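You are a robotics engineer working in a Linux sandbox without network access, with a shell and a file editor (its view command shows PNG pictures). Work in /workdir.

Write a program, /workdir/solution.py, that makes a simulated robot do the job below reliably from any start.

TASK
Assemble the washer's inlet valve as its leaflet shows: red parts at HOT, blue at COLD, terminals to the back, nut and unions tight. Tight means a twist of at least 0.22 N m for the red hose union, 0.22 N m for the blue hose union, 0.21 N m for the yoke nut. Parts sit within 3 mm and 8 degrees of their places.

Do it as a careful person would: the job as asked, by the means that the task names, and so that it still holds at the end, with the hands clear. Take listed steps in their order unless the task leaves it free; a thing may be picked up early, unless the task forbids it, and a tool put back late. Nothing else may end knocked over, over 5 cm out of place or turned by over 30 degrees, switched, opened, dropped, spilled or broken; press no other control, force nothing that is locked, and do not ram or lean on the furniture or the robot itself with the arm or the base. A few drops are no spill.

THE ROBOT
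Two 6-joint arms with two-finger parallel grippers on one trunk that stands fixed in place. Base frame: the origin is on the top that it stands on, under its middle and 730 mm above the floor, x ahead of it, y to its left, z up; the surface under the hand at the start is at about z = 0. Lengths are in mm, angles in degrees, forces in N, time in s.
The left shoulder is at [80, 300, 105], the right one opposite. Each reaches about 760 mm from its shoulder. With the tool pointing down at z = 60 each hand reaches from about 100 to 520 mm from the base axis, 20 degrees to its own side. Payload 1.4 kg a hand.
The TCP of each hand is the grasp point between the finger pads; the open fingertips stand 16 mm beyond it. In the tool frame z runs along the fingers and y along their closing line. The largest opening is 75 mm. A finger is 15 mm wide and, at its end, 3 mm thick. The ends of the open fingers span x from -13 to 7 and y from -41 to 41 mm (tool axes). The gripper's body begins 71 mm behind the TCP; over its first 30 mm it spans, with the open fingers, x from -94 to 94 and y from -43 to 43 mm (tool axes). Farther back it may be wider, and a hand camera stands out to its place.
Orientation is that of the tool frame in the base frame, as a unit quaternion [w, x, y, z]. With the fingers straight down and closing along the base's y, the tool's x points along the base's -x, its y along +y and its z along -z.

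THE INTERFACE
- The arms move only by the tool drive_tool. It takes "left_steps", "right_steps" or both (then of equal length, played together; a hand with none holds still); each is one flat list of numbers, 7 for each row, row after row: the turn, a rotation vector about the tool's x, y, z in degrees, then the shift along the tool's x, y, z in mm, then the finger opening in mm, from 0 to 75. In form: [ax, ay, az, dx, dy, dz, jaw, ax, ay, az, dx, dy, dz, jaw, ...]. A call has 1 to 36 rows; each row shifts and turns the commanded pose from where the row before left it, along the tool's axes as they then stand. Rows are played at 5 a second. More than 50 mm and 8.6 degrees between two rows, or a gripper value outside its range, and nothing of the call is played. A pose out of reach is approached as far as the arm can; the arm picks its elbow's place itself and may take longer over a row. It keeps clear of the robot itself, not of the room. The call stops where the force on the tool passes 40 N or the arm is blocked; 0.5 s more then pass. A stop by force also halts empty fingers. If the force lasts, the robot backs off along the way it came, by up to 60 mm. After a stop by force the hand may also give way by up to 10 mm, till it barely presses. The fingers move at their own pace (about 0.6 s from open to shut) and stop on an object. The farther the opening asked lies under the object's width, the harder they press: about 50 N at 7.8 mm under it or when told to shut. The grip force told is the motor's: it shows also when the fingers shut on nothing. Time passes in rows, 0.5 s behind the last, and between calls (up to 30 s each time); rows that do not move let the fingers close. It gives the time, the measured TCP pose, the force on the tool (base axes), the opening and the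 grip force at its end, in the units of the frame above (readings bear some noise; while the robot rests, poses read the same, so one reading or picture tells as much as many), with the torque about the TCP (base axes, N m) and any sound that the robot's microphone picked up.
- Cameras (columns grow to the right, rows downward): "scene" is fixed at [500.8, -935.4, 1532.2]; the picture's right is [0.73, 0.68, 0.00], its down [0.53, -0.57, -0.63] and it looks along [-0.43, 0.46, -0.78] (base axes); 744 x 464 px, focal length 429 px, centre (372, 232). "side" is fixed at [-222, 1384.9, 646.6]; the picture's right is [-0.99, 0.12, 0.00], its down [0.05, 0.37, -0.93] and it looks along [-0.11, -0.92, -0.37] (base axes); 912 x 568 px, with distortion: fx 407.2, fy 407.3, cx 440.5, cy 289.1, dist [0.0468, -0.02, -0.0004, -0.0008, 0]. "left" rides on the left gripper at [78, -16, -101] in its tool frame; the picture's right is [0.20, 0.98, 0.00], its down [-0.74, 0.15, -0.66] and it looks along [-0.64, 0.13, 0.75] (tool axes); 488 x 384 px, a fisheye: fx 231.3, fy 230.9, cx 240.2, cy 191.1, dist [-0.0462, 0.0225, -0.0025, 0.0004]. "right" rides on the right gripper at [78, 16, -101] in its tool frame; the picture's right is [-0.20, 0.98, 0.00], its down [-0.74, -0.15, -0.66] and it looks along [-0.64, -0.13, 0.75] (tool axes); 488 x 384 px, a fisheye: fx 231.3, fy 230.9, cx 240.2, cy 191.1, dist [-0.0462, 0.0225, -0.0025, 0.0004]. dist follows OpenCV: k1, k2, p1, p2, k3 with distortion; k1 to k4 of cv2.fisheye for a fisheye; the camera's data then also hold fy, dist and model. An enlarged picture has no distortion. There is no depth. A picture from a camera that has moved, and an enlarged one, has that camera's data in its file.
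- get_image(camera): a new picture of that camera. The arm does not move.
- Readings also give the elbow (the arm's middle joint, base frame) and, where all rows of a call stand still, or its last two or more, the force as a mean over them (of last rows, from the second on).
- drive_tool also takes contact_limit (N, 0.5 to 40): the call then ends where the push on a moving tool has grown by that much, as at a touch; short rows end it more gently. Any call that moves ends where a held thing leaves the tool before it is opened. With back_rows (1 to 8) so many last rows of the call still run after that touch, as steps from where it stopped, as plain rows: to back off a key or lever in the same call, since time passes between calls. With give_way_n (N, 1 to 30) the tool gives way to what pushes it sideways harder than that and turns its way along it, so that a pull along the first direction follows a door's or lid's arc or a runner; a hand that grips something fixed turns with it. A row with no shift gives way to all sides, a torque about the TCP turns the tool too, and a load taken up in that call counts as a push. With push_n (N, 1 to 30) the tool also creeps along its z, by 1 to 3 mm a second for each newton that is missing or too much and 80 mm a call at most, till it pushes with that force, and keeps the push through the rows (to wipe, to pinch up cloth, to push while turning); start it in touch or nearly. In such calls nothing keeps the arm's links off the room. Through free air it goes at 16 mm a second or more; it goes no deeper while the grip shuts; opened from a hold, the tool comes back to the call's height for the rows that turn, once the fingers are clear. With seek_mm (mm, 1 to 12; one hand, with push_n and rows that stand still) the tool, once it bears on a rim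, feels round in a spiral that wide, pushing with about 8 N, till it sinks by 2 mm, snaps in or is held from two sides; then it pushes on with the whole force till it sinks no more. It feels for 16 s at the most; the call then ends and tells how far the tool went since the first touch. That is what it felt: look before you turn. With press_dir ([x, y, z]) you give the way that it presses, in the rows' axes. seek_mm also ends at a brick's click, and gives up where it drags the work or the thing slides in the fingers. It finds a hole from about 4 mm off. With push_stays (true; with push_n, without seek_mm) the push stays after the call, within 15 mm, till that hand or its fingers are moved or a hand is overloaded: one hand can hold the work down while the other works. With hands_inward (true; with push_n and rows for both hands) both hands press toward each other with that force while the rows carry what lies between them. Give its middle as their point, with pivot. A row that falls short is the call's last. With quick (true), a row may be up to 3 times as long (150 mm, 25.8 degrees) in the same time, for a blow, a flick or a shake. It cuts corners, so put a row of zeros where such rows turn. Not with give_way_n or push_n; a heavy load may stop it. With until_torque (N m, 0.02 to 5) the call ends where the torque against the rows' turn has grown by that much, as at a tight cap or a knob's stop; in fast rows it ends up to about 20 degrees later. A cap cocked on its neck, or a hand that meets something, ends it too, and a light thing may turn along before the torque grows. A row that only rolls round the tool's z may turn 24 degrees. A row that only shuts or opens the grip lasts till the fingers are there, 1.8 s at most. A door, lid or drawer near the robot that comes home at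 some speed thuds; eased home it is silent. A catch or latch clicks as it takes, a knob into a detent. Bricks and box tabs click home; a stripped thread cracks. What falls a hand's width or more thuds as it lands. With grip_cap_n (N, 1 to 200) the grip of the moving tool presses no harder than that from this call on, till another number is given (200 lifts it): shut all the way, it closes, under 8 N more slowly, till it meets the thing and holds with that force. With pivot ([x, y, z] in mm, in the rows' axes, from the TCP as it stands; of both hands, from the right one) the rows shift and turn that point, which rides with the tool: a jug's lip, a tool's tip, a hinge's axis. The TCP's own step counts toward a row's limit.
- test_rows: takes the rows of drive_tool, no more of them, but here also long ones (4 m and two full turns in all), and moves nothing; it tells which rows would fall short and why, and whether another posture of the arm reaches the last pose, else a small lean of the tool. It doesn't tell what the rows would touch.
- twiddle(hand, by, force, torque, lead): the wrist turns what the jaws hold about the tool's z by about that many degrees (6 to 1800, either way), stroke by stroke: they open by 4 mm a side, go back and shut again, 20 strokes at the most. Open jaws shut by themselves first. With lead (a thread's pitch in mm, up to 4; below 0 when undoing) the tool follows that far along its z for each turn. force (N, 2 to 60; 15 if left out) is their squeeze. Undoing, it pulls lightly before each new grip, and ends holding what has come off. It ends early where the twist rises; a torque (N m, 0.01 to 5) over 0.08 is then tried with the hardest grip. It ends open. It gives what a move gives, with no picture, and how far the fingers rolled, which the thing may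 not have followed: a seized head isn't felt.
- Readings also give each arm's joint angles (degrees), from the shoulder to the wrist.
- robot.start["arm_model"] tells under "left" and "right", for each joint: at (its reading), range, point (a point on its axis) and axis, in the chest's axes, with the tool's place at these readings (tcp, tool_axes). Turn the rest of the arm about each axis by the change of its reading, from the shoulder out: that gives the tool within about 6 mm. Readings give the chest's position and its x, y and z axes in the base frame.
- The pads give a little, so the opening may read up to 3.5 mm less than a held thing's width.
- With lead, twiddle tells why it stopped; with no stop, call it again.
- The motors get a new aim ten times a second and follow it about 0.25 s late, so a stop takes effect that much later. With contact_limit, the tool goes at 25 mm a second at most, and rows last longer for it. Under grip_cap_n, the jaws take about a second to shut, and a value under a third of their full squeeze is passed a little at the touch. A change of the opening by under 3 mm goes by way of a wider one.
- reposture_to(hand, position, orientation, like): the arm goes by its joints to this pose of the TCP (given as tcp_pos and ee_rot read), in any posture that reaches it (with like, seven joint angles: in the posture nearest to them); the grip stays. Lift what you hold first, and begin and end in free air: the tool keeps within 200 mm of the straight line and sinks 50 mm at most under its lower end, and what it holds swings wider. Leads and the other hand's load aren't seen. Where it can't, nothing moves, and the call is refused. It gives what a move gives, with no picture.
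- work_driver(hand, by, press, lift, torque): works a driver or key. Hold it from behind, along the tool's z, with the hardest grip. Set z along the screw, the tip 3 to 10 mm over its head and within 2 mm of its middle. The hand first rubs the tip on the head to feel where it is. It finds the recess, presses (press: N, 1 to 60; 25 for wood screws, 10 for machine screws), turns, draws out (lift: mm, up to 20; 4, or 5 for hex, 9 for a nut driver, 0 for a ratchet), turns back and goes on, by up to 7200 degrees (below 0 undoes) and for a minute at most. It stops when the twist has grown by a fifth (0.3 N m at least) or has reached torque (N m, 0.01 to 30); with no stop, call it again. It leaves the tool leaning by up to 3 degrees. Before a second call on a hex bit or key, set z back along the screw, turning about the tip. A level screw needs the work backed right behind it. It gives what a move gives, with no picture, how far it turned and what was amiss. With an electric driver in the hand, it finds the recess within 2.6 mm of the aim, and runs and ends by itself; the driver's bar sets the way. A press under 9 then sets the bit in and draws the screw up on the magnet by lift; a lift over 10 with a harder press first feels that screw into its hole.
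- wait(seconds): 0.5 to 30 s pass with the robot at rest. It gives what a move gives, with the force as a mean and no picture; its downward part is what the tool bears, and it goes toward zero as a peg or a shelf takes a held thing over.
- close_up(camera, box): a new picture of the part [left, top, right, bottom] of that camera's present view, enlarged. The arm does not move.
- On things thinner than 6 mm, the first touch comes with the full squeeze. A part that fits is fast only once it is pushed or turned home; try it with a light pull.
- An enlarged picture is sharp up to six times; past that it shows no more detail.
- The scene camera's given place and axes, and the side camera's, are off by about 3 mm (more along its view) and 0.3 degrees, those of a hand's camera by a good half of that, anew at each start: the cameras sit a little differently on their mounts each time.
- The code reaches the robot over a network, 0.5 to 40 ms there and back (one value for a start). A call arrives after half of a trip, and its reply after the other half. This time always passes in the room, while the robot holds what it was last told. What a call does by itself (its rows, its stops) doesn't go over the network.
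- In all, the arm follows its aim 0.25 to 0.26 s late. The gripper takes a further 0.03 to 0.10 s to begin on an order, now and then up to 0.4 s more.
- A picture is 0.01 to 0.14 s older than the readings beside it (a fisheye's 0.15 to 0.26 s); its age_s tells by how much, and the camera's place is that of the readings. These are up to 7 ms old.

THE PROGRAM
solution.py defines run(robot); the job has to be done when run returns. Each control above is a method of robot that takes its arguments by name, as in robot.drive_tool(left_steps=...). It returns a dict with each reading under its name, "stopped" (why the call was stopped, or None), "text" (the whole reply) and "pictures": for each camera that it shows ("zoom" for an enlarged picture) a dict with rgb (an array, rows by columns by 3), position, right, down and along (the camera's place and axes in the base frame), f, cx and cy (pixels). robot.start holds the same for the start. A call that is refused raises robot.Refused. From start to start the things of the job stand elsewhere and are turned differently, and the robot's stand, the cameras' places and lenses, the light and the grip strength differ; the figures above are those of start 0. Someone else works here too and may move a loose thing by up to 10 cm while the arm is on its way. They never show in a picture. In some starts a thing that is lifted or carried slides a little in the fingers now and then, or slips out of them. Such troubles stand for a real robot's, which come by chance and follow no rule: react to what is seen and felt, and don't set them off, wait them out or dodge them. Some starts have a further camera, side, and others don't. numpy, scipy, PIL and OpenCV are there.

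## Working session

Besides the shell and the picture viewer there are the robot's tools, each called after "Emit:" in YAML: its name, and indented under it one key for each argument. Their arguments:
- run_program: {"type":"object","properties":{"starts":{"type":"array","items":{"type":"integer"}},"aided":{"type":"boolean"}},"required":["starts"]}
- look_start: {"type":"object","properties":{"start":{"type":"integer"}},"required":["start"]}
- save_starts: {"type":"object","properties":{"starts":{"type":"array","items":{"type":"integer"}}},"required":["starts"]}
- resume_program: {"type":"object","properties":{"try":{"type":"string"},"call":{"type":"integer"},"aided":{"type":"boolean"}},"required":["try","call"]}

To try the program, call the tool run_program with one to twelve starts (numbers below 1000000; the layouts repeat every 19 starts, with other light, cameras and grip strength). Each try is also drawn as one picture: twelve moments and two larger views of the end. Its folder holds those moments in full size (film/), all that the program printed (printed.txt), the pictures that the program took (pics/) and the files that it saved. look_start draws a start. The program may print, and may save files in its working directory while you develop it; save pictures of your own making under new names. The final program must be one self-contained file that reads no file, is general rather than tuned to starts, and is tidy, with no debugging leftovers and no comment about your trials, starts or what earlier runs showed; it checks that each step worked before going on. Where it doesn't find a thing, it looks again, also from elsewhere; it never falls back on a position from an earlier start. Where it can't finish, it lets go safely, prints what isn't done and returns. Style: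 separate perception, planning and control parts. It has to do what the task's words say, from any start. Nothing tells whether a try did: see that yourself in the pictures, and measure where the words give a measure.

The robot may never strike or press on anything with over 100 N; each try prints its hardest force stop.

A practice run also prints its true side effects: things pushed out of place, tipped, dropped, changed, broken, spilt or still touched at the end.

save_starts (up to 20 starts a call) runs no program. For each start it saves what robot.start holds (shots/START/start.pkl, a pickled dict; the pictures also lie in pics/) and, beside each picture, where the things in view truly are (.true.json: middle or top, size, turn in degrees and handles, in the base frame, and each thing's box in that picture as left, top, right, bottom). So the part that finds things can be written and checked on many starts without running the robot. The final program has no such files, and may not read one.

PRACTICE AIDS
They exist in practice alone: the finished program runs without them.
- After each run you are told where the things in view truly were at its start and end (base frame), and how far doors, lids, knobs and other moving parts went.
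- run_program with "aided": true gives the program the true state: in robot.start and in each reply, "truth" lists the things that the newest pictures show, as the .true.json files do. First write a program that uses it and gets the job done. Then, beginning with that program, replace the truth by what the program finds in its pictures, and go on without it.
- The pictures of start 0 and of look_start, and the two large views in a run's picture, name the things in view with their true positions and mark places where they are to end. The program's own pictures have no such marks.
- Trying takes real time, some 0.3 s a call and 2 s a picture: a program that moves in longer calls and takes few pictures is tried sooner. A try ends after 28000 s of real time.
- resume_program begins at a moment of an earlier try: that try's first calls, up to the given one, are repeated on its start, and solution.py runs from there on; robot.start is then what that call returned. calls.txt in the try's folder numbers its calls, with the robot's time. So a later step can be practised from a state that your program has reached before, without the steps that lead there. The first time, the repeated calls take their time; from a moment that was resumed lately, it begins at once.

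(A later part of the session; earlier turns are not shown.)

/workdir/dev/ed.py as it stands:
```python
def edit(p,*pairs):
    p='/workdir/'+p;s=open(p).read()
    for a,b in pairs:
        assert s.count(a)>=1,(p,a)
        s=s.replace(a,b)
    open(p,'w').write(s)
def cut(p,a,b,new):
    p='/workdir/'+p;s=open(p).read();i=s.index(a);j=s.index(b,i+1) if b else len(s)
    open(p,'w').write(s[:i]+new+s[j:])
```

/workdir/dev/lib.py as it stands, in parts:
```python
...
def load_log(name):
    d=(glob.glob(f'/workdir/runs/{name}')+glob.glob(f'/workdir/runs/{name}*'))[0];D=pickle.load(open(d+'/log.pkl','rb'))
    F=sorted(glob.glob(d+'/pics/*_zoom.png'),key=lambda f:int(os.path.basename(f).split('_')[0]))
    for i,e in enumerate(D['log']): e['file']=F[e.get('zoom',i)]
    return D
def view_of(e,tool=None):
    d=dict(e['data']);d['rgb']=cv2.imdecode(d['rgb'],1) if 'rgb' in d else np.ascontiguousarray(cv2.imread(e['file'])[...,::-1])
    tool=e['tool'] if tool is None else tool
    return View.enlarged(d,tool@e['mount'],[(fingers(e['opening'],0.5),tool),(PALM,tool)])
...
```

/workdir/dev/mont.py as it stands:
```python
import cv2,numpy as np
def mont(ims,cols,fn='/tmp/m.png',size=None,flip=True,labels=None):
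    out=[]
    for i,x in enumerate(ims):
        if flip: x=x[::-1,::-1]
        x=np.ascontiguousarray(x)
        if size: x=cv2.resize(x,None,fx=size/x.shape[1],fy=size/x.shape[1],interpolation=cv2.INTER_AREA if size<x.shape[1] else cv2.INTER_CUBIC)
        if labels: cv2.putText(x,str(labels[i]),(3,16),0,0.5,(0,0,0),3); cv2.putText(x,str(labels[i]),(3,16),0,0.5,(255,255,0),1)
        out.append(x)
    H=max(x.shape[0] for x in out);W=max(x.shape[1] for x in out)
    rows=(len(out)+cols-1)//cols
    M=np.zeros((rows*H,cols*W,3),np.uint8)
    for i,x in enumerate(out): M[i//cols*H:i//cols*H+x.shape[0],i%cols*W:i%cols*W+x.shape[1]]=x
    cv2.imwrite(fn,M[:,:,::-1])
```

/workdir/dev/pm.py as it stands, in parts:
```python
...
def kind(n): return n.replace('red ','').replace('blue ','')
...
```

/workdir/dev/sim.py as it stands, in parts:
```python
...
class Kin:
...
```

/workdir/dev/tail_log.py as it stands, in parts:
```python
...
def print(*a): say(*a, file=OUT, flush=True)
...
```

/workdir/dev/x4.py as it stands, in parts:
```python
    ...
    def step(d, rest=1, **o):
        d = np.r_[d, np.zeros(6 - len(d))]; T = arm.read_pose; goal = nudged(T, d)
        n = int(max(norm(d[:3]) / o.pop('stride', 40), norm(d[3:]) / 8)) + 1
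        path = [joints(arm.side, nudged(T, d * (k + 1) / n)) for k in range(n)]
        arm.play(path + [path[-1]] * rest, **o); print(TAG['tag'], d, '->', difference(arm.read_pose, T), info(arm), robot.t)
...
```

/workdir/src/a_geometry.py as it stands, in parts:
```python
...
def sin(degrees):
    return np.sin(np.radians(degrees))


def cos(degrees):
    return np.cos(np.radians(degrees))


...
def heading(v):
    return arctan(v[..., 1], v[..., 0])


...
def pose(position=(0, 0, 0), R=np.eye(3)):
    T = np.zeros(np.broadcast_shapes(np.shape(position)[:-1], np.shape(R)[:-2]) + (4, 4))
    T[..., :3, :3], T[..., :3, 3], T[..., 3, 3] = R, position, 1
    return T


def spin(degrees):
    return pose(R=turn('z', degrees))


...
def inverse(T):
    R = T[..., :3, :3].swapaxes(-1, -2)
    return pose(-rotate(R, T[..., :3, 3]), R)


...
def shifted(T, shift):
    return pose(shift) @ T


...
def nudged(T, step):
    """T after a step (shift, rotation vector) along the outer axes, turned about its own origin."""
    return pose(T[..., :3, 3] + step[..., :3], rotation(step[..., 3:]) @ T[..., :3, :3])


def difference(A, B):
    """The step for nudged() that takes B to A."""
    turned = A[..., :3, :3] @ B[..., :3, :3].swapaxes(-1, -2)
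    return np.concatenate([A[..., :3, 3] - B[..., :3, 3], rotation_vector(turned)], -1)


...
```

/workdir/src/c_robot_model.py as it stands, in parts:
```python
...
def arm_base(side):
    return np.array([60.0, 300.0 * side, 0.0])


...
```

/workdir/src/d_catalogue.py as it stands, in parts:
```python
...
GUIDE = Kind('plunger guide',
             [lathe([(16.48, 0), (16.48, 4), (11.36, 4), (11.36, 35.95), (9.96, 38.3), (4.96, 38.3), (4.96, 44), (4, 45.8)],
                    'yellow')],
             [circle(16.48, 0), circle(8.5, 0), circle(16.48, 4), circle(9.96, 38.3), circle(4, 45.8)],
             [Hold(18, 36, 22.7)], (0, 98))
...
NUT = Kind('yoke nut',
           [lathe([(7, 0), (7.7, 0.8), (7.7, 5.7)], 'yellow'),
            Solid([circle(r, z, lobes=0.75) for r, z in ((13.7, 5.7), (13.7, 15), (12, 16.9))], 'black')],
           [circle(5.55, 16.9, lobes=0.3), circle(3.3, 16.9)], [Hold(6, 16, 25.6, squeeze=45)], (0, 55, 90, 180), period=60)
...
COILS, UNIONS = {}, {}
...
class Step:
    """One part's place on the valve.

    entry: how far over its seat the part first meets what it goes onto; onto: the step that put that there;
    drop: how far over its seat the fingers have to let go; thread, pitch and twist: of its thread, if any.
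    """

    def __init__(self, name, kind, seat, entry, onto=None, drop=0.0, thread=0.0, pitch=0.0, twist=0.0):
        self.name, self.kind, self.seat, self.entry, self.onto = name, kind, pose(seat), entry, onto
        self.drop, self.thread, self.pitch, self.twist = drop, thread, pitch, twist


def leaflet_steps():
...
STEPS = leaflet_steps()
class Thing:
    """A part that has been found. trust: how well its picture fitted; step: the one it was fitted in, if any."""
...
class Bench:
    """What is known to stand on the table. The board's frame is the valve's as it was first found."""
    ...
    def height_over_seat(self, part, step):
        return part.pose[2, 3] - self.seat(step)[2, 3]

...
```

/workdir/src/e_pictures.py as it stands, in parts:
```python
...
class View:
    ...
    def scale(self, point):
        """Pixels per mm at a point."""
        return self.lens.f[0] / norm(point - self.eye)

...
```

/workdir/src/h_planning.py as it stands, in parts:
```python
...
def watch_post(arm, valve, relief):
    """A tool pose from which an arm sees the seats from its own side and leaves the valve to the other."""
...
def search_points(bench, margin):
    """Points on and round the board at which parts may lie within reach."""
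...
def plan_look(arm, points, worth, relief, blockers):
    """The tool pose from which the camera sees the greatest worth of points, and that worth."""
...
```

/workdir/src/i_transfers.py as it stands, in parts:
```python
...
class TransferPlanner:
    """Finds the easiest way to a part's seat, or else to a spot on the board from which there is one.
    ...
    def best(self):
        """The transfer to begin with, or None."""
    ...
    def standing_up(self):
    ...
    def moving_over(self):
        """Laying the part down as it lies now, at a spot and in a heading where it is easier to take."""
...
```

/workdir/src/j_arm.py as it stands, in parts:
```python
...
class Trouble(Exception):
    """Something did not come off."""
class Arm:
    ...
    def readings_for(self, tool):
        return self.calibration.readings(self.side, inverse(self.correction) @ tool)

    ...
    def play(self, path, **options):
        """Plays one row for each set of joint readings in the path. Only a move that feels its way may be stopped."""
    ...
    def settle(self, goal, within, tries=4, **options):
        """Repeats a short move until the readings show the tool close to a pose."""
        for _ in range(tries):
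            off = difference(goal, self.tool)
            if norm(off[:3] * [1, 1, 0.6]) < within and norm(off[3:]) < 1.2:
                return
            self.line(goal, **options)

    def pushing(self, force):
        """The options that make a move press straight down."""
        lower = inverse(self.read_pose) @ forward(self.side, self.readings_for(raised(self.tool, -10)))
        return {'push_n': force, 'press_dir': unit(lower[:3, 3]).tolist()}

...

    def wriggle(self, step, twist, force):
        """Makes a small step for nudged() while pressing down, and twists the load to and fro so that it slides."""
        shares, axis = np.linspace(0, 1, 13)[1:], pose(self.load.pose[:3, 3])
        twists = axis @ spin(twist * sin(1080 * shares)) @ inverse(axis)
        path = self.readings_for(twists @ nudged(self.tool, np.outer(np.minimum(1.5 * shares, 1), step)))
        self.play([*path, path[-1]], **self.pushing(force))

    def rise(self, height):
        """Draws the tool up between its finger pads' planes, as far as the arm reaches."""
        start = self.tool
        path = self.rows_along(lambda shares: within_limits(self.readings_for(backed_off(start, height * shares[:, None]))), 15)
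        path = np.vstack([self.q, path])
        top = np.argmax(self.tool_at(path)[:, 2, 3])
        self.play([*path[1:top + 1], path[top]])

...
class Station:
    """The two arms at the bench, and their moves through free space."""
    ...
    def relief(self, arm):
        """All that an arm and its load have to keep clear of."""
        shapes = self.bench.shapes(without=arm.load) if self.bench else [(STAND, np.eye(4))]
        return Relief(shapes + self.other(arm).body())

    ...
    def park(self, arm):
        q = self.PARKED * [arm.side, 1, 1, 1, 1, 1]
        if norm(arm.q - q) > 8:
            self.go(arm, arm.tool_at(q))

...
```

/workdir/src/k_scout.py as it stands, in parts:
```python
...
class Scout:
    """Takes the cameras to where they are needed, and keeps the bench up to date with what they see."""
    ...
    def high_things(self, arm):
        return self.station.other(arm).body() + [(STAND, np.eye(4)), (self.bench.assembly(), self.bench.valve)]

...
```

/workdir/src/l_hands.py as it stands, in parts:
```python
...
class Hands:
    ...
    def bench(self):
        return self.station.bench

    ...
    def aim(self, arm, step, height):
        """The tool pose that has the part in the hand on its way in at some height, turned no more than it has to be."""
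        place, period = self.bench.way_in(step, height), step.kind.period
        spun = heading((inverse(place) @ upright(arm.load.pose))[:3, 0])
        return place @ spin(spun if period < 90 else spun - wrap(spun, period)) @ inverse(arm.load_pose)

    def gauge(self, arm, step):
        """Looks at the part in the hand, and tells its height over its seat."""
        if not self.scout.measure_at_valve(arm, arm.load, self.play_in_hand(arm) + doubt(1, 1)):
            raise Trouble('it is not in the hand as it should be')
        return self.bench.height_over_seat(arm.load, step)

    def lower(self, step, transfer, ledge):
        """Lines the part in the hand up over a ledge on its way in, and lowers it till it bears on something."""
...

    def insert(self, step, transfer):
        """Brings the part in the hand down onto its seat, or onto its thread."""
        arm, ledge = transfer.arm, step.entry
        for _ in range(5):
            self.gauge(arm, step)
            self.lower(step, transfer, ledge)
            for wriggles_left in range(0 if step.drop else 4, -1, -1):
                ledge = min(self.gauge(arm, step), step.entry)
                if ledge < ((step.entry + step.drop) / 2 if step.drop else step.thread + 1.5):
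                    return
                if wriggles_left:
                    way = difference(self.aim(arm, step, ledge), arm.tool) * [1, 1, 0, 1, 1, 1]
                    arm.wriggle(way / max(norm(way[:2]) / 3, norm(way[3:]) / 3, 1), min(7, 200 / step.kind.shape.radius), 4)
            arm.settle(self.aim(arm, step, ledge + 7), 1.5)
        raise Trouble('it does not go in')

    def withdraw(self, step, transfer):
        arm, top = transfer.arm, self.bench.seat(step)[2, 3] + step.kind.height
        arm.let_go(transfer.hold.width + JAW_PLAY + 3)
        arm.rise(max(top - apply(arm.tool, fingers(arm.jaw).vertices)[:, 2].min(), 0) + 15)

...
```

```bash
cd /workdir/dev; export OMP_NUM_THREADS=1 OPENBLAS_NUM_THREADS=1; python - <<'E'
from ed import *
cut('src/l_hands.py','    def insert(self, step, transfer):','    def withdraw(self','''    def feel_in(self, arm, step):
        """Sweeps a part that is caught on a rim to and fro across its place, along a star, till it sinks home."""
        twist = min(9, 250 / step.kind.shape.radius)
        for bearing in heading(arm_base(arm.side) - arm.load.middle) + 144 * np.arange(9):
            height = self.bench.height_over_seat(arm.load, step)
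            sunk = height < step.home + 0.5
            target = shifted(self.aim(arm, step, height), (0 if sunk else 3) * np.array([cos(bearing), sin(bearing), 0]))
            arm.wriggle(difference(target, arm.tool) * [1, 1, 0, 1, 1, 1], twist, 2)
            if sunk:
                return

    def insert(self, step, transfer):
        """Brings the part in the hand down onto its seat, or onto its thread."""
        arm, ledge = transfer.arm, step.entry
        for _ in range(4):
            self.gauge(arm, step)
            self.lower(step, transfer, ledge)
            height = self.gauge(arm, step)
            if height >= step.home and not step.drop:
                self.feel_in(arm, step)
                height = self.gauge(arm, step)
            if height < step.home:
                return
            ledge = min(height, step.entry)
            arm.settle(self.aim(arm, step, ledge + 7), 1.5)
        raise Trouble('it does not go in')

''')
cut('src/j_arm.py','    def wriggle(self','    def rise(self','''    def wriggle(self, step, twist, force):
        """Makes a small step for nudged() while pressing down, and twists the load to and fro so that it slides."""
        shares, axis = np.linspace(0, 1, 17)[1:], pose(self.load.pose[:3, 3])
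        twists = axis @ spin(twist * sin(720 * shares)) @ inverse(axis)
        path = self.readings_for(twists @ nudged(self.tool, np.outer(np.minimum(1.3 * shares, 1), step)))
        self.play([*path, path[-1]], **self.pushing(force))

''')
edit('src/d_catalogue.py',("""    drop: how far over its seat the fingers have to let go; thread, pitch and twist: of its thread, if any.
""","""    drop: how far over its seat the fingers have to let go; thread, pitch and twist: of its thread, if any;
    home: the height over its seat under which it is past all that it could catch on.
"""),("""        self.drop, self.thread, self.pitch, self.twist = drop, thread, pitch, twist
""","""        self.drop, self.thread, self.pitch, self.twist = drop, thread, pitch, twist
        self.home = (entry + drop) / 2 if drop else thread + 1.5
"""))
E
cd ..; grep -h "^==\|survey done" runs/035_start{5,2,18}/out.txt | cut -c1-140; cat src/b_shapes.py src/e_pictures.py src/f_finding.py
```

```text
   survey done; missing [] 16 call 105 t 146.7 real 202 cpu 74 pics 71 MB 1868
== diaphragm at COLD call 105 t 146.7 real 202 cpu 74 pics 71 MB 1868
== plunger at COLD call 136 t 187.6 real 239 cpu 78 pics 81 MB 1868
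== plunger guide at COLD call 172 t 230.4 real 285 cpu 90 pics 94 MB 1868
== strainer at HOT call 470 t 630.9 real 1028 cpu 118 pics 212 MB 1868
== washer at HOT call 495 t 659.2 real 1065 cpu 123 pics 221 MB 1868
== hose union at HOT call 522 t 685.9 real 1100 cpu 126 pics 232 MB 1868
== hose union at HOT call 634 t 828.3 real 1303 cpu 157 pics 273 MB 1868
   survey done; missing [] 16 call 129 t 208.7 real 286 cpu 120 pics 92 MB 1798
== diaphragm at COLD call 129 t 208.7 real 286 cpu 120 pics 92 MB 1798
== plunger at COLD call 156 t 239.9 real 313 cpu 123 pics 101 MB 1798
== plunger guide at COLD call 185 t 273.2 real 350 cpu 134 pics 113 MB 1798
   survey done; missing [] 16 call 620 t 756.1 real 1195 cpu 160 pics 299 MB 1798
== plunger guide at COLD call 620 t 756.1 real 1195 cpu 160 pics 299 MB 1798
== strainer at HOT call 649 t 785.2 real 1221 cpu 163 pics 310 MB 1798
== washer at HOT call 676 t 815.1 real 1247 cpu 169 pics 319 MB 1798
== hose union at HOT call 707 t 851.3 real 1282 cpu 178 pics 333 MB 1798
== hose union at HOT call 763 t 921.8 real 1383 cpu 192 pics 354 MB 1798
   survey done; missing [] 16 call 115 t 143.0 real 205 cpu 76 pics 81 MB 1417
== diaphragm at COLD call 115 t 143.0 real 205 cpu 76 pics 81 MB 1417
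== plunger at COLD call 163 t 215.8 real 274 cpu 89 pics 95 MB 1417
== plunger guide at COLD call 192 t 243.7 real 303 cpu 92 pics 106 MB 1417
   survey done; missing [] 16 call 202 t 254.8 real 311 cpu 94 pics 109 MB 1417
== plunger guide at COLD call 202 t 254.8 real 311 cpu 94 pics 109 MB 1417
== strainer at HOT call 532 t 695.4 real 1199 cpu 167 pics 250 MB 1417
== washer at HOT call 559 t 725.7 real 1227 cpu 173 pics 259 MB 1417
== hose union at HOT call 589 t 769.8 real 1268 cpu 186 pics 272 MB 1417
== hose union at HOT call 661 t 861.0 real 1416 cpu 203 pics 298 MB 1417
# =============================================================================
# Models: solids, and the edges that they show from an eye
# =============================================================================

PATCH = 2.5


class Solid:
    """A mesh through rings of points, each counter-clockwise, going up on its outside.

    It is closed by two caps or, if hollow, by joining the last ring to the first.
    """

    def __init__(self, rings, paint=None, hollow=False):
        self.rings, self.paint, self.hollow = np.asarray(rings, float), paint, hollow
        count, n = self.rings.shape[:2]
        i, j, ends = np.arange(n), (np.arange(n) + 1) % n, np.full(n, count * n)
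        faces = [] if hollow else [(ends, j, i), (ends + 1, ends - n + i, ends - n + j)]
        for ring in range(count if hollow else count - 1):
            low, high = ring * n, (ring + 1) % count * n
            faces += [(low + i, low + j, high + j), (low + i, high + j, high + i)]
        faces = np.hstack(faces).T
        self.vertices = np.vstack([self.rings.reshape(-1, 3), self.rings[[0, -1]].mean(1)])
        self.corners = a, b, c = self.vertices[faces.T]
        self.normals = np.cross(b - a, c - a)
        self.middle = (self.vertices.min(0) + self.vertices.max(0)) / 2
        self.radius = norm(self.vertices - self.middle).max()
        sides = np.sort(np.stack([faces, np.roll(faces, 1, 1)], -1).reshape(-1, 2))
        order = np.lexsort(sides.T)
        self.edges, self.edge_faces = sides[order[::2]], (order // 3).reshape(-1, 2)

    def facing(self, eye):
        return np.sum(self.normals * (eye - self.corners[0]), 1) > 0

    def silhouette(self, eye):
        front = self.facing(eye)[self.edge_faces]
        return self.vertices[self.edges[front[:, 0] != front[:, 1]]]

    def hides(self, eye, points, slack):
        hidden = np.zeros(len(points), bool)
        rays, length = unit(points - eye), norm(points - eye)
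        near = np.flatnonzero(np.sum((self.middle - eye) ** 2) - (rays @ (self.middle - eye)) ** 2 < self.radius ** 2)
        if len(near):
            front = self.facing(eye)
            a, b, c = self.corners[:, front] - eye
            i, j = np.nonzero((rays[near] @ np.cross([b, c, a], [a, b, c]).swapaxes(1, 2) > 0).all(0))
            normals = self.normals[front][j]
            depth = np.sum(a[j] * normals, 1) / np.sum(rays[near[i]] * normals, 1)
            hidden[near[i[depth < length[near[i]] - slack]]] = True
        return hidden

    def surface(self, spacing):
        """Points spread evenly over the surface, and their normals."""
        area = np.cumsum(norm(self.normals)) / 2
        index = np.arange(int(area[-1] / spacing ** 2) + 1) + 0.5
        face = np.searchsorted(area, index / len(index) * area[-1])
        u, v = np.sqrt(index * 0.7549 % 1)[:, None], (index * 0.5698 % 1)[:, None]
        a, b, c = self.corners[:, face]
        return a + u * (b - a) + u * v * (c - b), unit(self.normals[face])


def circle(radius, z, x=0.0, y=0.0, lobes=0.0):
    a = np.arange(0, 360, 10)
    radius = 1.0025 * radius + lobes * cos(6 * a)
    return np.column_stack([x + radius * cos(a), y + radius * sin(a), np.full(len(a), float(z))])


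def rounded(half_x, half_y, corner, z, x=0.0, y=0.0):
    points = [(sx * (half_x - corner) + corner * cos(a), sy * (half_y - corner) + corner * sin(a), 0.0)
              for k, (sx, sy) in enumerate([(1, 1), (-1, 1), (-1, -1), (1, -1)])
              for a in 90 * k + np.linspace(0, 90, 6 if corner else 1)]
    return np.array(points) + [x, y, z]


def lathe(profile, paint=None, x=0.0, y=0.0, hollow=False):
    return Solid([circle(r, z, x, y) for r, z in profile], paint, hollow)


def box(xs, ys, zs, paint=None, corner=0.0):
    return Solid([rounded(np.ptp(xs) / 2, np.ptp(ys) / 2, corner, z, np.mean(xs), np.mean(ys)) for z in zs], paint)


def rod(start, end, radius):
    T = pose(start, swing(UP, end - start))
    return Solid([apply(T, circle(radius, z)[::4]) for z in (-radius, norm(end - start) + radius)])


class Shape:
    """Solids, and closed lines on them that show as edges wherever they can be seen."""

    def __init__(self, solids, lines=()):
        self.solids, self.lines = solids, lines
        self.vertices = np.vstack([solid.vertices for solid in solids])
        self.middle = (self.vertices.min(0) + self.vertices.max(0)) / 2
        self.radius = norm(self.vertices - self.middle).max()

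    def hides(self, eye, points, slack=0.8):
        return np.any([solid.hides(eye, points, slack) for solid in self.solids], 0)

    def contains(self, points):
        return np.all([self.hides(self.middle + 500 * way, points, 1.5) for way in np.r_[np.eye(3), -np.eye(3)]], 0)

    def edges(self, eye, spacing):
        """Points on the edges seen from the eye, their tangents, and the length each stands for."""
        segments = np.concatenate([solid.silhouette(eye) for solid in self.solids]
                                  + [np.stack([line, np.roll(line, -1, 0)], 1) for line in self.lines])
        _, first = np.unique(np.round(segments.sum(1) @ [1.0, 0.713, 0.377], 3), return_index=True)
        start, span = segments[first, 0], segments[first, 1] - segments[first, 0]
        length = norm(span)
        count = np.maximum(np.round(length / spacing), 1).astype(int)
        owner = np.repeat(np.arange(len(start)), count)
        share = (np.arange(len(owner)) - np.repeat(np.cumsum(count) - count, count) + 0.5) / count[owner]
        points = start[owner] + share[:, None] * span[owner]
        seen = ~self.hides(eye, points) & (length[owner] > 1e-3)
        return points[seen], unit(span[owner][seen]), (length / count)[owner][seen]

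    def cloud(self, spacing):
        return np.vstack([solid.surface(spacing)[0] for solid in self.solids])

    @cached_property
    def skin(self):
        """Points on the painted solids, their normals, and their paints."""
        patches = [(*solid.surface(PATCH), solid.paint) for solid in self.solids if solid.paint]
        return (np.vstack([patch[0] for patch in patches] or [np.zeros((0, 3))]),
                np.vstack([patch[1] for patch in patches] or [np.zeros((0, 3))]),
                np.array([paint for points, _, paint in patches for _ in points]))


def combined(placed):
    """One shape out of several (shape, pose) pairs."""
    return Shape([Solid(apply(T, solid.rings), hollow=solid.hollow) for shape, T in placed for solid in shape.solids],
                 [apply(T, line) for shape, T in placed for line in shape.lines])


class Relief:
    """The height of the highest thing over each square mm of the table, widened step by step."""

    ORIGIN, SIZE = np.array([-150, -750]), np.array([1000, 1500])
    MARGINS = (0, 1, 2, 3, 5, 8, 12, 18)

    def __init__(self, things):
        heights = np.zeros(self.SIZE, np.uint8)
        slices = [apply(T, np.vstack(pair)) for shape, T in things for solid in shape.solids
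                  for pair in zip(solid.rings, solid.rings[1:])]
        for points in sorted(slices, key=lambda points: points[:, 2].max()):
            outline = cv2.convexHull(np.int32(np.round((points[:, :2] - self.ORIGIN)[:, ::-1] * 16)))
            cv2.fillConvexPoly(heights, outline, int(np.clip(np.round(points[:, 2].max()), 0, 255)), shift=4)
        self.levels = {}
        for margin in range(self.MARGINS[-1] + 1):
            if margin in self.MARGINS:
                self.levels[margin] = heights
            heights = cv2.dilate(heights, cv2.getStructuringElement((cv2.MORPH_RECT, cv2.MORPH_CROSS)[margin % 2], (3, 3)))

    def cells(self, points):
        cells = np.clip(np.round(points[..., :2] - self.ORIGIN), 0, self.SIZE - 1).astype(int)
        return cells[..., 0], cells[..., 1]

    def height(self, points):
        return self.levels[0][self.cells(points)]

    def heights_near(self, point, radius):
        (left, right), (front, back) = self.cells(point + np.array([[-radius], [radius]]))
        return set(self.levels[0][left:right + 1, front:back + 1].ravel().tolist())

    def clearance(self, poses, cloud, headroom=np.inf):
        """The widest margin that a cloud keeps at each pose, or -1; downwards, headroom is enough."""
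        if len(poses) > 100:
            return np.concatenate([self.clearance(poses[i:i + 100], cloud, headroom) for i in range(0, len(poses), 100)])
        points = apply(poses, cloud)
        (x, y), z = self.cells(points), points[..., 2]
        result, owner = np.full(len(poses), -1.0), np.indices(z.shape)[0]
        for margin in self.MARGINS[::-1]:
            tight = z < self.levels[margin][x, y] + float(min(margin, headroom))
            x, y, z, owner = x[tight], y[tight], z[tight], owner[tight]
            result[(result < 0) & (np.bincount(owner, minlength=len(poses)) == 0)] = margin
        return result


# =============================================================================
# Perception: views, and fitting a shape to the edges in them
# =============================================================================

class Lens:
    """Projects between a camera's own frame and its pixels."""

    def __init__(self, f, centre, k=None):
        self.f, self.centre, self.k, self.fisheye = np.array(f), np.array(centre), k, k is not None

    @classmethod
    def of(cls, picture):
        f, centre = [picture['f'], picture.get('fy', picture['f'])], np.array([picture['cx'], picture['cy']])
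        return cls(f, centre - 0.5, picture['dist']) if picture.get('model') == 'fisheye' else cls(f, centre - 0.2)

    def _bent(self, theta):
        return theta * np.polyval(np.r_[self.k[::-1], 1.0], theta ** 2)

    def project(self, points):
        xy, z = points[..., :2], points[..., 2:]
        if not self.fisheye:
            return self.centre + self.f * xy / np.maximum(z, 1e-3)
        return self.centre + self.f * unit(xy) * self._bent(np.arctan2(norm(xy)[..., None], z))

    def rays(self, pixels):
        xy = (np.asarray(pixels, float) - self.centre) / self.f
        if not self.fisheye:
            return unit(np.concatenate([xy, np.ones_like(xy[..., :1])], -1))
        theta = r = norm(xy)[..., None]
        for _ in range(8):
            theta = theta + r - self._bent(theta)
        return np.concatenate([unit(xy) * np.sin(theta), np.cos(theta)], -1)


def lab_colours(rgb):
    return cv2.cvtColor(rgb.astype(np.float32) / 255, cv2.COLOR_RGB2Lab)


def colour_gradients(lab, blur):
    """The x and y gradients of lightness and of the two colour channels."""
    smooth = np.dstack([cv2.GaussianBlur(lab[..., 0], (0, 0), blur),
                        cv2.GaussianBlur(lab[..., 1:], (0, 0), max(blur, 1.2))])
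    return [cv2.Sobel(smooth, cv2.CV_32F, dx, 1 - dx, scale=0.125) for dx in (1, 0)]


def clarity(gradient):
    """How clear an edge is, from 0 to 1."""
    return gradient ** 2 / (gradient ** 2 + 1)


class View:
    """A picture, where its camera stood, and the (shape, pose) pairs that may block its sight."""

    def __init__(self, rgb, lens, camera, blockers, valid):
        self.rgb, self.lens, self.camera, self.blockers = rgb, lens, camera, blockers
        self.valid = cv2.erode(np.uint8(valid), np.ones((5, 5)), borderValue=0)
        self._gradients = {}

    @classmethod
    def whole(cls, picture, camera, blockers):
        """The view of a fisheye picture; its corners are dark."""
        lens, (rows, columns) = Lens.of(picture), np.indices(picture['rgb'].shape[:2])
        return cls(picture['rgb'], lens, camera, blockers, np.hypot(columns - lens.centre[0], rows - lens.centre[1]) < 236)

    @classmethod
    def enlarged(cls, picture, camera, blockers):
        """The view of an enlarged picture, as if the camera had been turned towards its middle."""
        return cls(picture['rgb'], Lens.of(picture), camera, blockers, np.ones(picture['rgb'].shape[:2])).straightened()

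    def straightened(self):
        height, width = self.valid.shape
        pixels = np.float32([[0, 0], [width, 0], [width, height], [0, height]])
        corners = self.lens.rays(pixels)
        R = swing(UP, unit(corners.sum(0)))
        flat = Lens([1, 1], [0, 0]).project(corners @ R)
        f = np.sqrt(height * width / cv2.contourArea(np.float32(flat)))
        lens, size = Lens([f, f], -f * flat.min(0)), np.int32(f * np.ptp(flat, axis=0))
        warp = cv2.getPerspectiveTransform(pixels, np.float32(lens.project(corners @ R)))
        rgb = cv2.warpPerspective(self.rgb, warp, size, flags=cv2.INTER_CUBIC, borderMode=cv2.BORDER_REPLICATE)
        return View(rgb, lens, self.camera @ pose(R=R), self.blockers, cv2.warpPerspective(self.valid, warp, size))

    @property
    def eye(self):
        return self.camera[:3, 3]

    def behind(self, blockers):
        view = copy(self)
        view.blockers = self.blockers + blockers
        return view

    def project(self, points):
        return self.lens.project(apply(inverse(self.camera), points))
< truncated lines 299-339 >
...* ny), 0)[:, 1:-1]
        before, here, after = across[:, :-2], across[:, 1:-1], across[:, 2:]
        peak = (here > before) & (here >= after)
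        places = offsets[1:-1] + peak * step * (before - after) / np.minimum(2 * (before + after - 2 * here), -1e-6)
        return places, peak * clarity(strength)


class EdgeSearch:
    """The edges of one view that lie near a shape's outline, and how a step of the shape moves that."""

    def __init__(self, view, shape, T, reach):
        scale = view.scale(apply(T, shape.middle))
        self.reach = np.clip(reach * scale, 2.0, 24.0)
        self.points, pixels, normals, lengths = view.outline(shape, T, max(8 / scale, shape.radius / 40))
        self.weights = np.minimum(lengths / 8, 1)
        moved = view.project(self.points[:, None] + 0.01 * np.eye(3)) - pixels[:, None]
        slopes = np.sum(moved * normals[:, None], 2) / 0.01
        self.jacobian = np.c_[slopes, np.radians(np.cross(self.points - T[:3, 3], slopes))]
        if len(pixels):
            self.places, self.clarity = view.edges_across(pixels, normals, self.reach)

    def pull(self, step, narrowing):
        """Where the edges draw each outline point after a step, how firmly, and how well it lies on one."""
        spread = max(self.reach * narrowing, 0.6)
        shares = self.clarity * np.exp(-0.5 * ((self.places - (self.jacobian @ step)[:, None]) / spread) ** 2)
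        total = shares.sum(1)
        firmness = self.weights * total / (total + 0.15) / spread ** 2
        return (shares * self.places).sum(1) / (total + 1e-9), firmness, shares.max(1)


class Fit:
    """The pose at which a shape best lies on the edges in some views.

    doubt is the covariance of the guess; reaches tell how far edges are sought, pass by pass.
    score is the share of the outline that lies on edges; information is the inverse covariance.
    """

    def __init__(self, shape, guess, views, doubt, reaches=(2.0, 1.0, 0.5, 0.3), start=None):
        self.pose, self.score = guess if start is None else start, 0.0
        self.information = prior = np.linalg.inv(doubt)
        for reach in reaches:
            searches = [EdgeSearch(view, shape, self.pose, reach) for view in views]
            searches = [search for search in searches if search.weights.sum() > 3]
            if not searches:
                self.score = 0.0
                return
            J, step = np.vstack([search.jacobian for search in searches]), np.zeros(6)
            held_back = prior @ difference(guess, self.pose)
            for narrowing in np.geomspace(1, 0.25, 7):
                targets, firmness, matches = np.hstack([search.pull(step, narrowing) for search in searches])
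                self.information = (J.T * firmness) @ J + prior
                step = np.linalg.solve(self.information, (J.T * firmness) @ targets + held_back)
            self.pose = nudged(self.pose, step)
            self.score = np.average(matches, weights=np.hstack([search.weights for search in searches]))


def doubt(shift, angle, axes=np.eye(3)):
    """The covariance of a pose from its standard deviations along and about some axes."""
    basis = np.kron(np.eye(2), axes[:3, :3])
    return basis @ np.diag(np.r_[np.broadcast_to(shift, 3), np.broadcast_to(angle, 3)] ** 2.0) @ basis.T


# =============================================================================
# Perception: finding things
# =============================================================================

def camera_mount(picture, read_tool, opening):
    """The camera's pose in the tool frame, set right by where it sees the fingers."""
    axes = Rotation.from_matrix(np.column_stack([picture[key] for key in ('right', 'down', 'along')])).as_matrix()
    told = inverse(read_tool) @ pose(picture['position'], axes)
    fit = Fit(fingers(opening), np.eye(4), [View.whole(picture, told, [])], doubt(3, 0.1), (2.5, 1.5, 1, 0.7))
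    return inverse(fit.pose) @ told if fit.score > 0.3 else told


CONVINCING = 0.54

# Each paint as the logarithms of its red and of its blue over its green.
PAINTS = {'wood': (0.24, -0.33), 'grey': (0.03, -0.03), 'yellow': (0.2, -0.66), 'orange': (0.62, -0.54),
          'red': (0.85, -0.2), 'blue': (-0.3, 0.4)}


class Clues:
    """A view's edges by direction, and its paints, on a grid of cells; known outlines are left out."""

    CELL, RIM, DIRECTIONS = 0.7, 95, np.arange(0, 180, 15)

    def __init__(self, view, point, known=()):
        self.view, self.cell = view, self.CELL * view.scale(point)
        rgb, valid = (cv2.resize(image, None, fx=1 / self.cell, fy=1 / self.cell, interpolation=cv2.INTER_AREA)
                      for image in (view.rgb, view.valid))
        gx, gy = colour_gradients(lab_colours(rgb), 0.7)
        across = np.float32([norm(gx * cos(a) + gy * sin(a)) for a in self.DIRECTIONS])
        self.size, counted = np.array(valid.shape[::-1]), np.array([valid] * len(across))
        for shape, T in known:
            _, pixels, normals, _ = view.outline(shape, T, 1.5)
            for cell, direction in zip(self.cells(pixels).tolist(), self.directions(normals)):
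                for k in range(direction - 2, direction + 3):
                    cv2.circle(counted[k % len(counted)], cell, 5, 0, -1)
        self.edges = clarity(np.maximum(across - 1.5 * np.roll(across, 6, 0), 0)) * counted
        logs, brightness = np.log(cv2.GaussianBlur(rgb, (0, 0), 0.7) + 6.0), rgb.max(-1)
        nearest = norm((logs[..., ::2] - logs[..., 1:2])[:, :, None] - list(PAINTS.values())).argmin(-1)
        self.paints = {name: nearest == k for k, name in enumerate(PAINTS)}
        grey, dark = self.paints['grey'], brightness < 0.6 * np.percentile(brightness, 75)
        self.paints.update(black=dark, grey=grey & (brightness > 0.4 * np.percentile(brightness, 75)), steel=grey & (brightness > 40))
        layers = [*enumerate(self.edges - 0.25 * counted), *((name, (mask - 0.7) * valid) for name, mask in self.paints.items())]
        self.layers = {key: np.pad(np.float32(layer), self.RIM) for key, layer in layers}

    def cells(self, pixels):
        return np.clip((pixels + 0.5) / self.cell, 0, self.size - 1).astype(int)

    def directions(self, normals):
        return np.round(heading(normals) / 15).astype(int) % len(self.DIRECTIONS)

    def patches(self, shape, T):
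        """Cells, paints and areas of a shape's visible skin. Steel mirrors its surroundings unless it faces up."""
        points, normals, paints = shape.skin
        eye = apply(inverse(T), self.view.eye)
        facing = np.sum(normals * unit(eye - points), 1)
        seen = (facing > 0.3) & ((paints != 'steel') | (rotate(T, normals)[:, 2] > 0.8))
        seen[seen] = ~shape.hides(eye, points[seen]) & self.view.shows(apply(T, points[seen]))
        return self.cells(self.view.project(apply(T, points[seen]))), paints[seen], facing[seen] * PATCH ** 2

    def likeness(self, kind, T):
        """The share of a part's main paint that shows where it should."""
        cells, paints, areas = self.patches(kind.shape, T)
        areas = areas * (paints == kind.paint)
        return self.paints[kind.paint][cells[:, 1], cells[:, 0]] @ areas / max(areas.sum(), 1)

    def painted_area(self, paint, point, radius):
        (x, y), (rows, columns) = self.cells(self.view.project(point)), np.indices(self.size[::-1])
        return self.paints[paint][np.hypot(columns - x, rows - y) < radius / self.CELL].sum() * self.CELL ** 2

    def slide(self, shape, T, reach):
        """The evidence for a shape at its best place on the same level within reach, and its pose there."""
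        view, reach = self.view, min(int(reach / self.CELL), self.RIM)
        _, pixels, normals, lengths = view.outline(shape, T, 2.5)
        cells, paints, areas = self.patches(shape, T)
        total = np.zeros((2 * reach + 1, 2 * reach + 1), np.float32)
        for (x, y), key, weight in zip(np.vstack([self.cells(pixels), cells]) + self.RIM, [*self.directions(normals), *paints],
                                       np.float32(np.r_[lengths / self.cell * self.CELL, 0.1 * areas])):
            total += weight * self.layers[key][y - reach:y + reach + 1, x - reach:x + reach + 1]
        middle, (row, column) = apply(T, shape.middle), np.unravel_index(total.argmax(), total.shape)
        place = view.on_level(view.project(middle) + self.cell * np.array([column - reach, row - reach]), middle[2])
        return total.max(), shifted(T, place - middle)

    def busy_pixels(self):
        """Pixels round which edges run in more than one direction, the busiest first."""
        sums = np.array([cv2.GaussianBlur(np.maximum(layer - 0.3, 0), (0, 0), 5 / self.CELL) for layer in np.float32(self.edges)])
        busy = sums.sum(0) - np.abs(np.tensordot(np.exp(2j * np.radians(self.DIRECTIONS)), sums, 1))
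        rows, columns = np.nonzero((busy > 0.22) & (busy == cv2.dilate(busy, np.ones((21, 21)))))
        return (np.c_[columns, rows][np.argsort(-busy[rows, columns])] + 0.5) * self.cell - 0.5


def best_fit(shape, guess, views, covariance, enough, reaches=(2, 1, 0.5, 0.3)):
    """A fit from the guess; unless that scores enough, also from the likeliest poses within the doubt."""
    best = Fit(shape, guess, views, covariance, reaches)
    reach, scatter = 3 * np.sqrt(np.diag(covariance)[:3].max()), RANDOM.multivariate_normal(np.zeros(6), covariance, 30)
    for view in views:
        if best.score < enough:
            clues = Clues(view, apply(guess, shape.middle))
            slid = [clues.slide(shape, T, reach) for T in [guess, *nudged(guess, scatter)]]
            for _, start in slid[:1] + sorted(slid[1:], key=lambda found: -found[0])[:4]:
                fit = Fit(shape, guess, views, covariance, reaches, start)
                best = fit if fit.score > best.score + 0.02 else best
    return best


def unexplained(view, point, bench):
    """Points round which a view shows more than the fixtures would, the most striking first."""
    pixels = Clues(view, point, [(VALVE, bench.valve), (BOARD, bench.board), (RESTS, bench.board)]).busy_pixels()
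    pixels = pixels[view.behind([(LEAFLET, bench.board), (STAND, np.eye(4))]).shows(view.on_level(pixels, 0))]
    high, low = view.on_level(pixels, VALVE_TOP + 8), view.on_level(pixels, BOARD_TOP + 10)
    return np.where((bench.ground.height(high) >= VALVE_TOP)[:, None], high, low)


def attitudes(kind, tilts):
    """Poses of a part that cover all its looks at some tilts, each with its lowest point at height 0."""
    spins = np.arange(0, kind.period, min(15, 400 / kind.shape.radius) if kind.period > 15 else 15)
    poses = pose(R=np.array([turn('z', a) @ turn('x', tilt) @ turn('z', b) for tilt in tilts
                             for a in np.linspace(0, 360, int(sin(tilt) * 20) + 1, endpoint=False)
                             for b in (range(0, kind.period, 90) if tilt == 90 else spins - a)]))
    return grounded(kind, poses)


def supported(kind, T, level, ground):
    """Whether there is ground at this level under a part's lowest points."""
    vertices = apply(T, kind.shape.vertices)
    foot = vertices[vertices[:, 2] < vertices[:, 2].min() + 1]
    return level in ground.heights_near(foot.mean(0), 3 + 0.7 * norm(foot - foot.mean(0)).max())


def guesses(clues, kind, point, ground, standing):
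    """The likeliest poses of a part near a point: standing, or else lying or leaning on a ledge."""
    view, shape, found = clues.view, kind.shape, []
    reach = 8 + 0.9 * shape.radius
    levels = ground.heights_near(point, reach + 15) & {0, BOARD_TOP, REST_TOP, VALVE_TOP}
    for level in levels:
        leans = [lean for lean in (20, 42) if level < max(levels) and sin(lean) * shape.radius < 20]
        tilts = [0] if standing else [*kind.rests[1:], *leans]
        for T in raised(attitudes(kind, tilts), level) if tilts else []:
            middle = apply(T, shape.middle)
            evidence, T = clues.slide(shape, shifted(T, view.on_level(view.project(point), middle[2]) - middle), reach)
            if supported(kind, T, level, ground):
                found.append((evidence, T))
    return [T for _, T in sorted(found, key=lambda guess: -guess[0])[:4]]


def recognise(view, point, kinds, bench, known, expected=None, leeway=10):
    """The part that best accounts for what a view shows near a point, beside the known shapes; or None.

    A part that is expected there is known by its outline alone, all others by their paint too.
    """
    clues = Clues(view.behind(known), point, known + [(VALVE, bench.valve), (BOARD, bench.board)])
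    kinds = [kind for kind in kinds
             if clues.painted_area(kind.paint, point, kind.shape.radius + 10) > 0.15 * kind.shape.radius ** 2]

    def appraise(kind, guess, by_outline):
        shape, level = kind.shape, tilt(guess) < 3
        fit = Fit(shape, guess, [clues.view], doubt((3, 3, 1), (0.3, 0.3, 8) if level else 4), (2, 1, 0.6, 0.4))
        evidence, trust = clues.slide(shape, fit.pose, 0)[0], fit.score - (0 if level else 0.12)
        clear = fit.score > 0.4 and evidence > (2 if level else 25) + 0.05 * shape.radius ** 2
        alike = by_outline and trust > CONVINCING or clues.likeness(kind, fit.pose) > np.clip(1 - fit.score, 0.35, 0.55)
        there = norm(view.project(apply(fit.pose, kind.cloud)) - view.project(point)).min() < leeway * view.scale(point)
        return [(evidence * trust, Thing(kind, fit.pose, trust))] if clear and alike and there else []

    found, best = [], None
    for guess in [expected.pose, clues.slide(expected.kind.shape, expected.pose, 8)[1]] if expected else []:
        found += appraise(expected.kind, guess, True)
    for standing in (True, False):
        for kind in kinds:
            for guess in guesses(clues, kind, point, bench.ground, standing):
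                found += appraise(kind, guess, False)
        best = max(found, key=lambda merit_and_thing: merit_and_thing[0], default=(0, None))[1]
        if best and best.trust > CONVINCING:
            break
    return best


def blobs(mask, least):
    stats, middles = cv2.connectedComponentsWithStats(np.uint8(mask))[2:]
    return middles[1:][stats[1:, cv2.CC_STAT_AREA] >= least]


def find_valve(view, shape):
    """Fits the valve's shape wherever a red and a blue patch lie as far apart as the rings of its inlets."""
    r, g, b = np.moveaxis(cv2.GaussianBlur(view.rgb, (0, 0), 0.8) + 1.0, 2, 0)
    reds = view.on_level(blobs((r > 2.0 * g) & (r > 45), 15), VALVE_TOP)
    blues = view.on_level(blobs((b > 1.7 * r) & (b > 45), 15), VALVE_TOP)
    best = None
    for red in reds:
        for blue in blues[np.abs(norm(blues - red) - 2 * INLET_Y) < 25]:
            guess = pose((red + blue) / 2, turn('z', heading(red - blue) - 90)) @ pose([-INLET_X, 0, 0])
            fit = best_fit(shape, guess, [view], doubt((12, 12, 8), 4), 0.7, (6, 3, 1.5, 1))
            best = fit if best is None or fit.score > best.score else best
    return best if best is not None and best.score > 0.45 else None
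```

```bash
cd /workdir/dev; export OMP_NUM_THREADS=1 OPENBLAS_NUM_THREADS=1; cat > w20.py <<'E'
from lib import *
for name in ('035_start5','035_start18'):
  D=load_log(name)
  for i,e in enumerate(D['log'][:82]):
    v=view_of(e);p=e['args'][0];c=.7*v.scale(p)
    if v.valid.size/c**2>500**2 or max(v.valid.shape)>900: print(name,i,e['tag'],e['args'][1],v.valid.shape,round(c,2),(np.array(v.valid.shape)/c).round(),round(e['data']['f']))
E
python w20.py; cat > w21.py <<'E'
from sim import *
import tracemalloc
r=Kin(5);st=Station(r);st.bench=Bench(pose([369,70,47]));sc=Scout(st)
tracemalloc.start()
def peak(n): print(n,tracemalloc.get_traced_memory()[1]//1e6);tracemalloc.reset_peak()
for a in st.arms: st.park(a)
peak('park')
arm=st.arms[0];P=search_points(st.bench,80);own=P[:,1]>-30
plan_look(arm,P[own],np.ones(own.sum()),st.relief(arm),sc.high_things(arm));peak('look')
watch_post(arm,st.bench.valve,st.relief(arm));peak('post')
for k in (GUIDE,UNIONS[1],NUT,COILS[1]):
    t=Thing(k,pose([300,200,12]),.7);s=[s for s in STEPS if s.kind is k][0];p=TransferPlanner(st.arms,st.bench,t,s,0,None);p.best();peak(k.name);list(p.standing_up());peak('stand');list(p.moving_over());peak('move')
E
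python w21.py
```

```text
035_start5 0 get_bearings 360 (469, 662) 0.74 [633. 893.] 308
035_start5 8 get_bearings 360 (474, 664) 0.74 [641. 898.] 307
035_start5 16 survey 260 (669, 669) 0.57 [1179. 1179.] 198
035_start5 34 survey 260 (637, 637) 0.92 [694. 694.] 220
035_start5 37 survey 260 (660, 658) 0.82 [806. 804.] 204
035_start5 43 survey 260 (498, 649) 1.06 [468. 610.] 350
035_start5 44 survey 260 (636, 634) 0.95 [666. 664.] 222
035_start5 45 survey 260 (526, 632) 1.08 [487. 585.] 370
035_start5 46 survey 260 (528, 649) 1.05 [500. 615.] 350
035_start5 48 examine 100 (615, 614) 1.04 [589. 588.] 245
035_start5 50 survey 260 (626, 624) 0.98 [639. 637.] 232
035_start5 53 survey 260 (640, 638) 0.83 [774. 771.] 218
035_start5 55 survey 260 (657, 655) 0.64 [1028. 1025.] 206
035_start5 56 survey 260 (468, 660) 1.08 [434. 612.] 412
035_start5 57 survey 260 (755, 408) 1.06 [712. 385.] 385
035_start5 58 survey 260 (649, 647) 0.96 [678. 676.] 211
035_start5 59 survey 260 (664, 503) 1.05 [630. 477.] 364
035_start5 61 survey 260 (642, 640) 0.91 [708. 706.] 217
035_start5 63 examine 100 (617, 615) 1.01 [609. 607.] 243
035_start5 65 survey 260 (550, 643) 1.06 [519. 607.] 323
035_start5 67 survey 260 (626, 625) 1.02 [616. 615.] 231
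035_start5 70 survey 260 (624, 624) 1.01 [618. 618.] 233
035_start18 0 get_bearings 360 (470, 663) 0.74 [634. 895.] 308
035_start18 8 get_bearings 360 (472, 663) 0.74 [639. 897.] 306
035_start18 16 survey 260 (681, 438) 1.08 [633. 407.] 423
035_start18 30 survey 260 (622, 622) 1.0 [619. 619.] 236
035_start18 31 survey 260 (815, 391) 0.96 [848. 407.] 325
035_start18 33 survey 260 (644, 644) 0.78 [829. 829.] 215
035_start18 38 survey 260 (687, 690) 0.43 [1586. 1593.] 188
035_start18 43 survey 260 (694, 694) 0.44 [1592. 1592.] 186
035_start18 45 survey 260 (536, 656) 1.05 [510. 624.] 317
035_start18 46 survey 260 (536, 664) 1.02 [526. 652.] 287
035_start18 48 survey 260 (630, 630) 0.88 [715. 715.] 227
035_start18 51 survey 260 (815, 391) 0.96 [847. 406.] 326
035_start18 54 survey 260 (463, 659) 1.08 [429. 611.] 441
035_start18 55 survey 260 (675, 461) 1.05 [644. 440.] 438
035_start18 56 survey 260 (606, 533) 1.11 [548. 482.] 405
035_start18 57 survey 260 (632, 632) 0.97 [650. 650.] 225
035_start18 61 survey 260 (571, 566) 1.12 [512. 507.] 410
035_start18 62 survey 260 (627, 627) 1.0 [630. 630.] 229
035_start18 63 survey 260 (632, 630) 0.9 [701. 699.] 226
035_start18 70 survey 260 (453, 657) 1.08 [418. 607.] 470
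035_start18 72 survey 260 (754, 409) 1.05 [715. 388.] 392
035_start18 74 survey 260 (613, 521) 1.1 [557. 474.] 424
035_start18 77 survey 260 (664, 470) 1.05 [632. 447.] 449
035_start18 79 survey 260 (484, 652) 1.05 [460. 620.] 446
035_start18 80 survey 260 (625, 623) 0.92 [683. 681.] 233
park 14.0
look 57.0
post 41.0
plunger guide 20.0
stand 41.0
move 23.0
red hose union 32.0
stand 41.0
move 24.0
yoke nut 31.0
stand 42.0
move 20.0
red coil 26.0
stand 69.0
move 21.0
```

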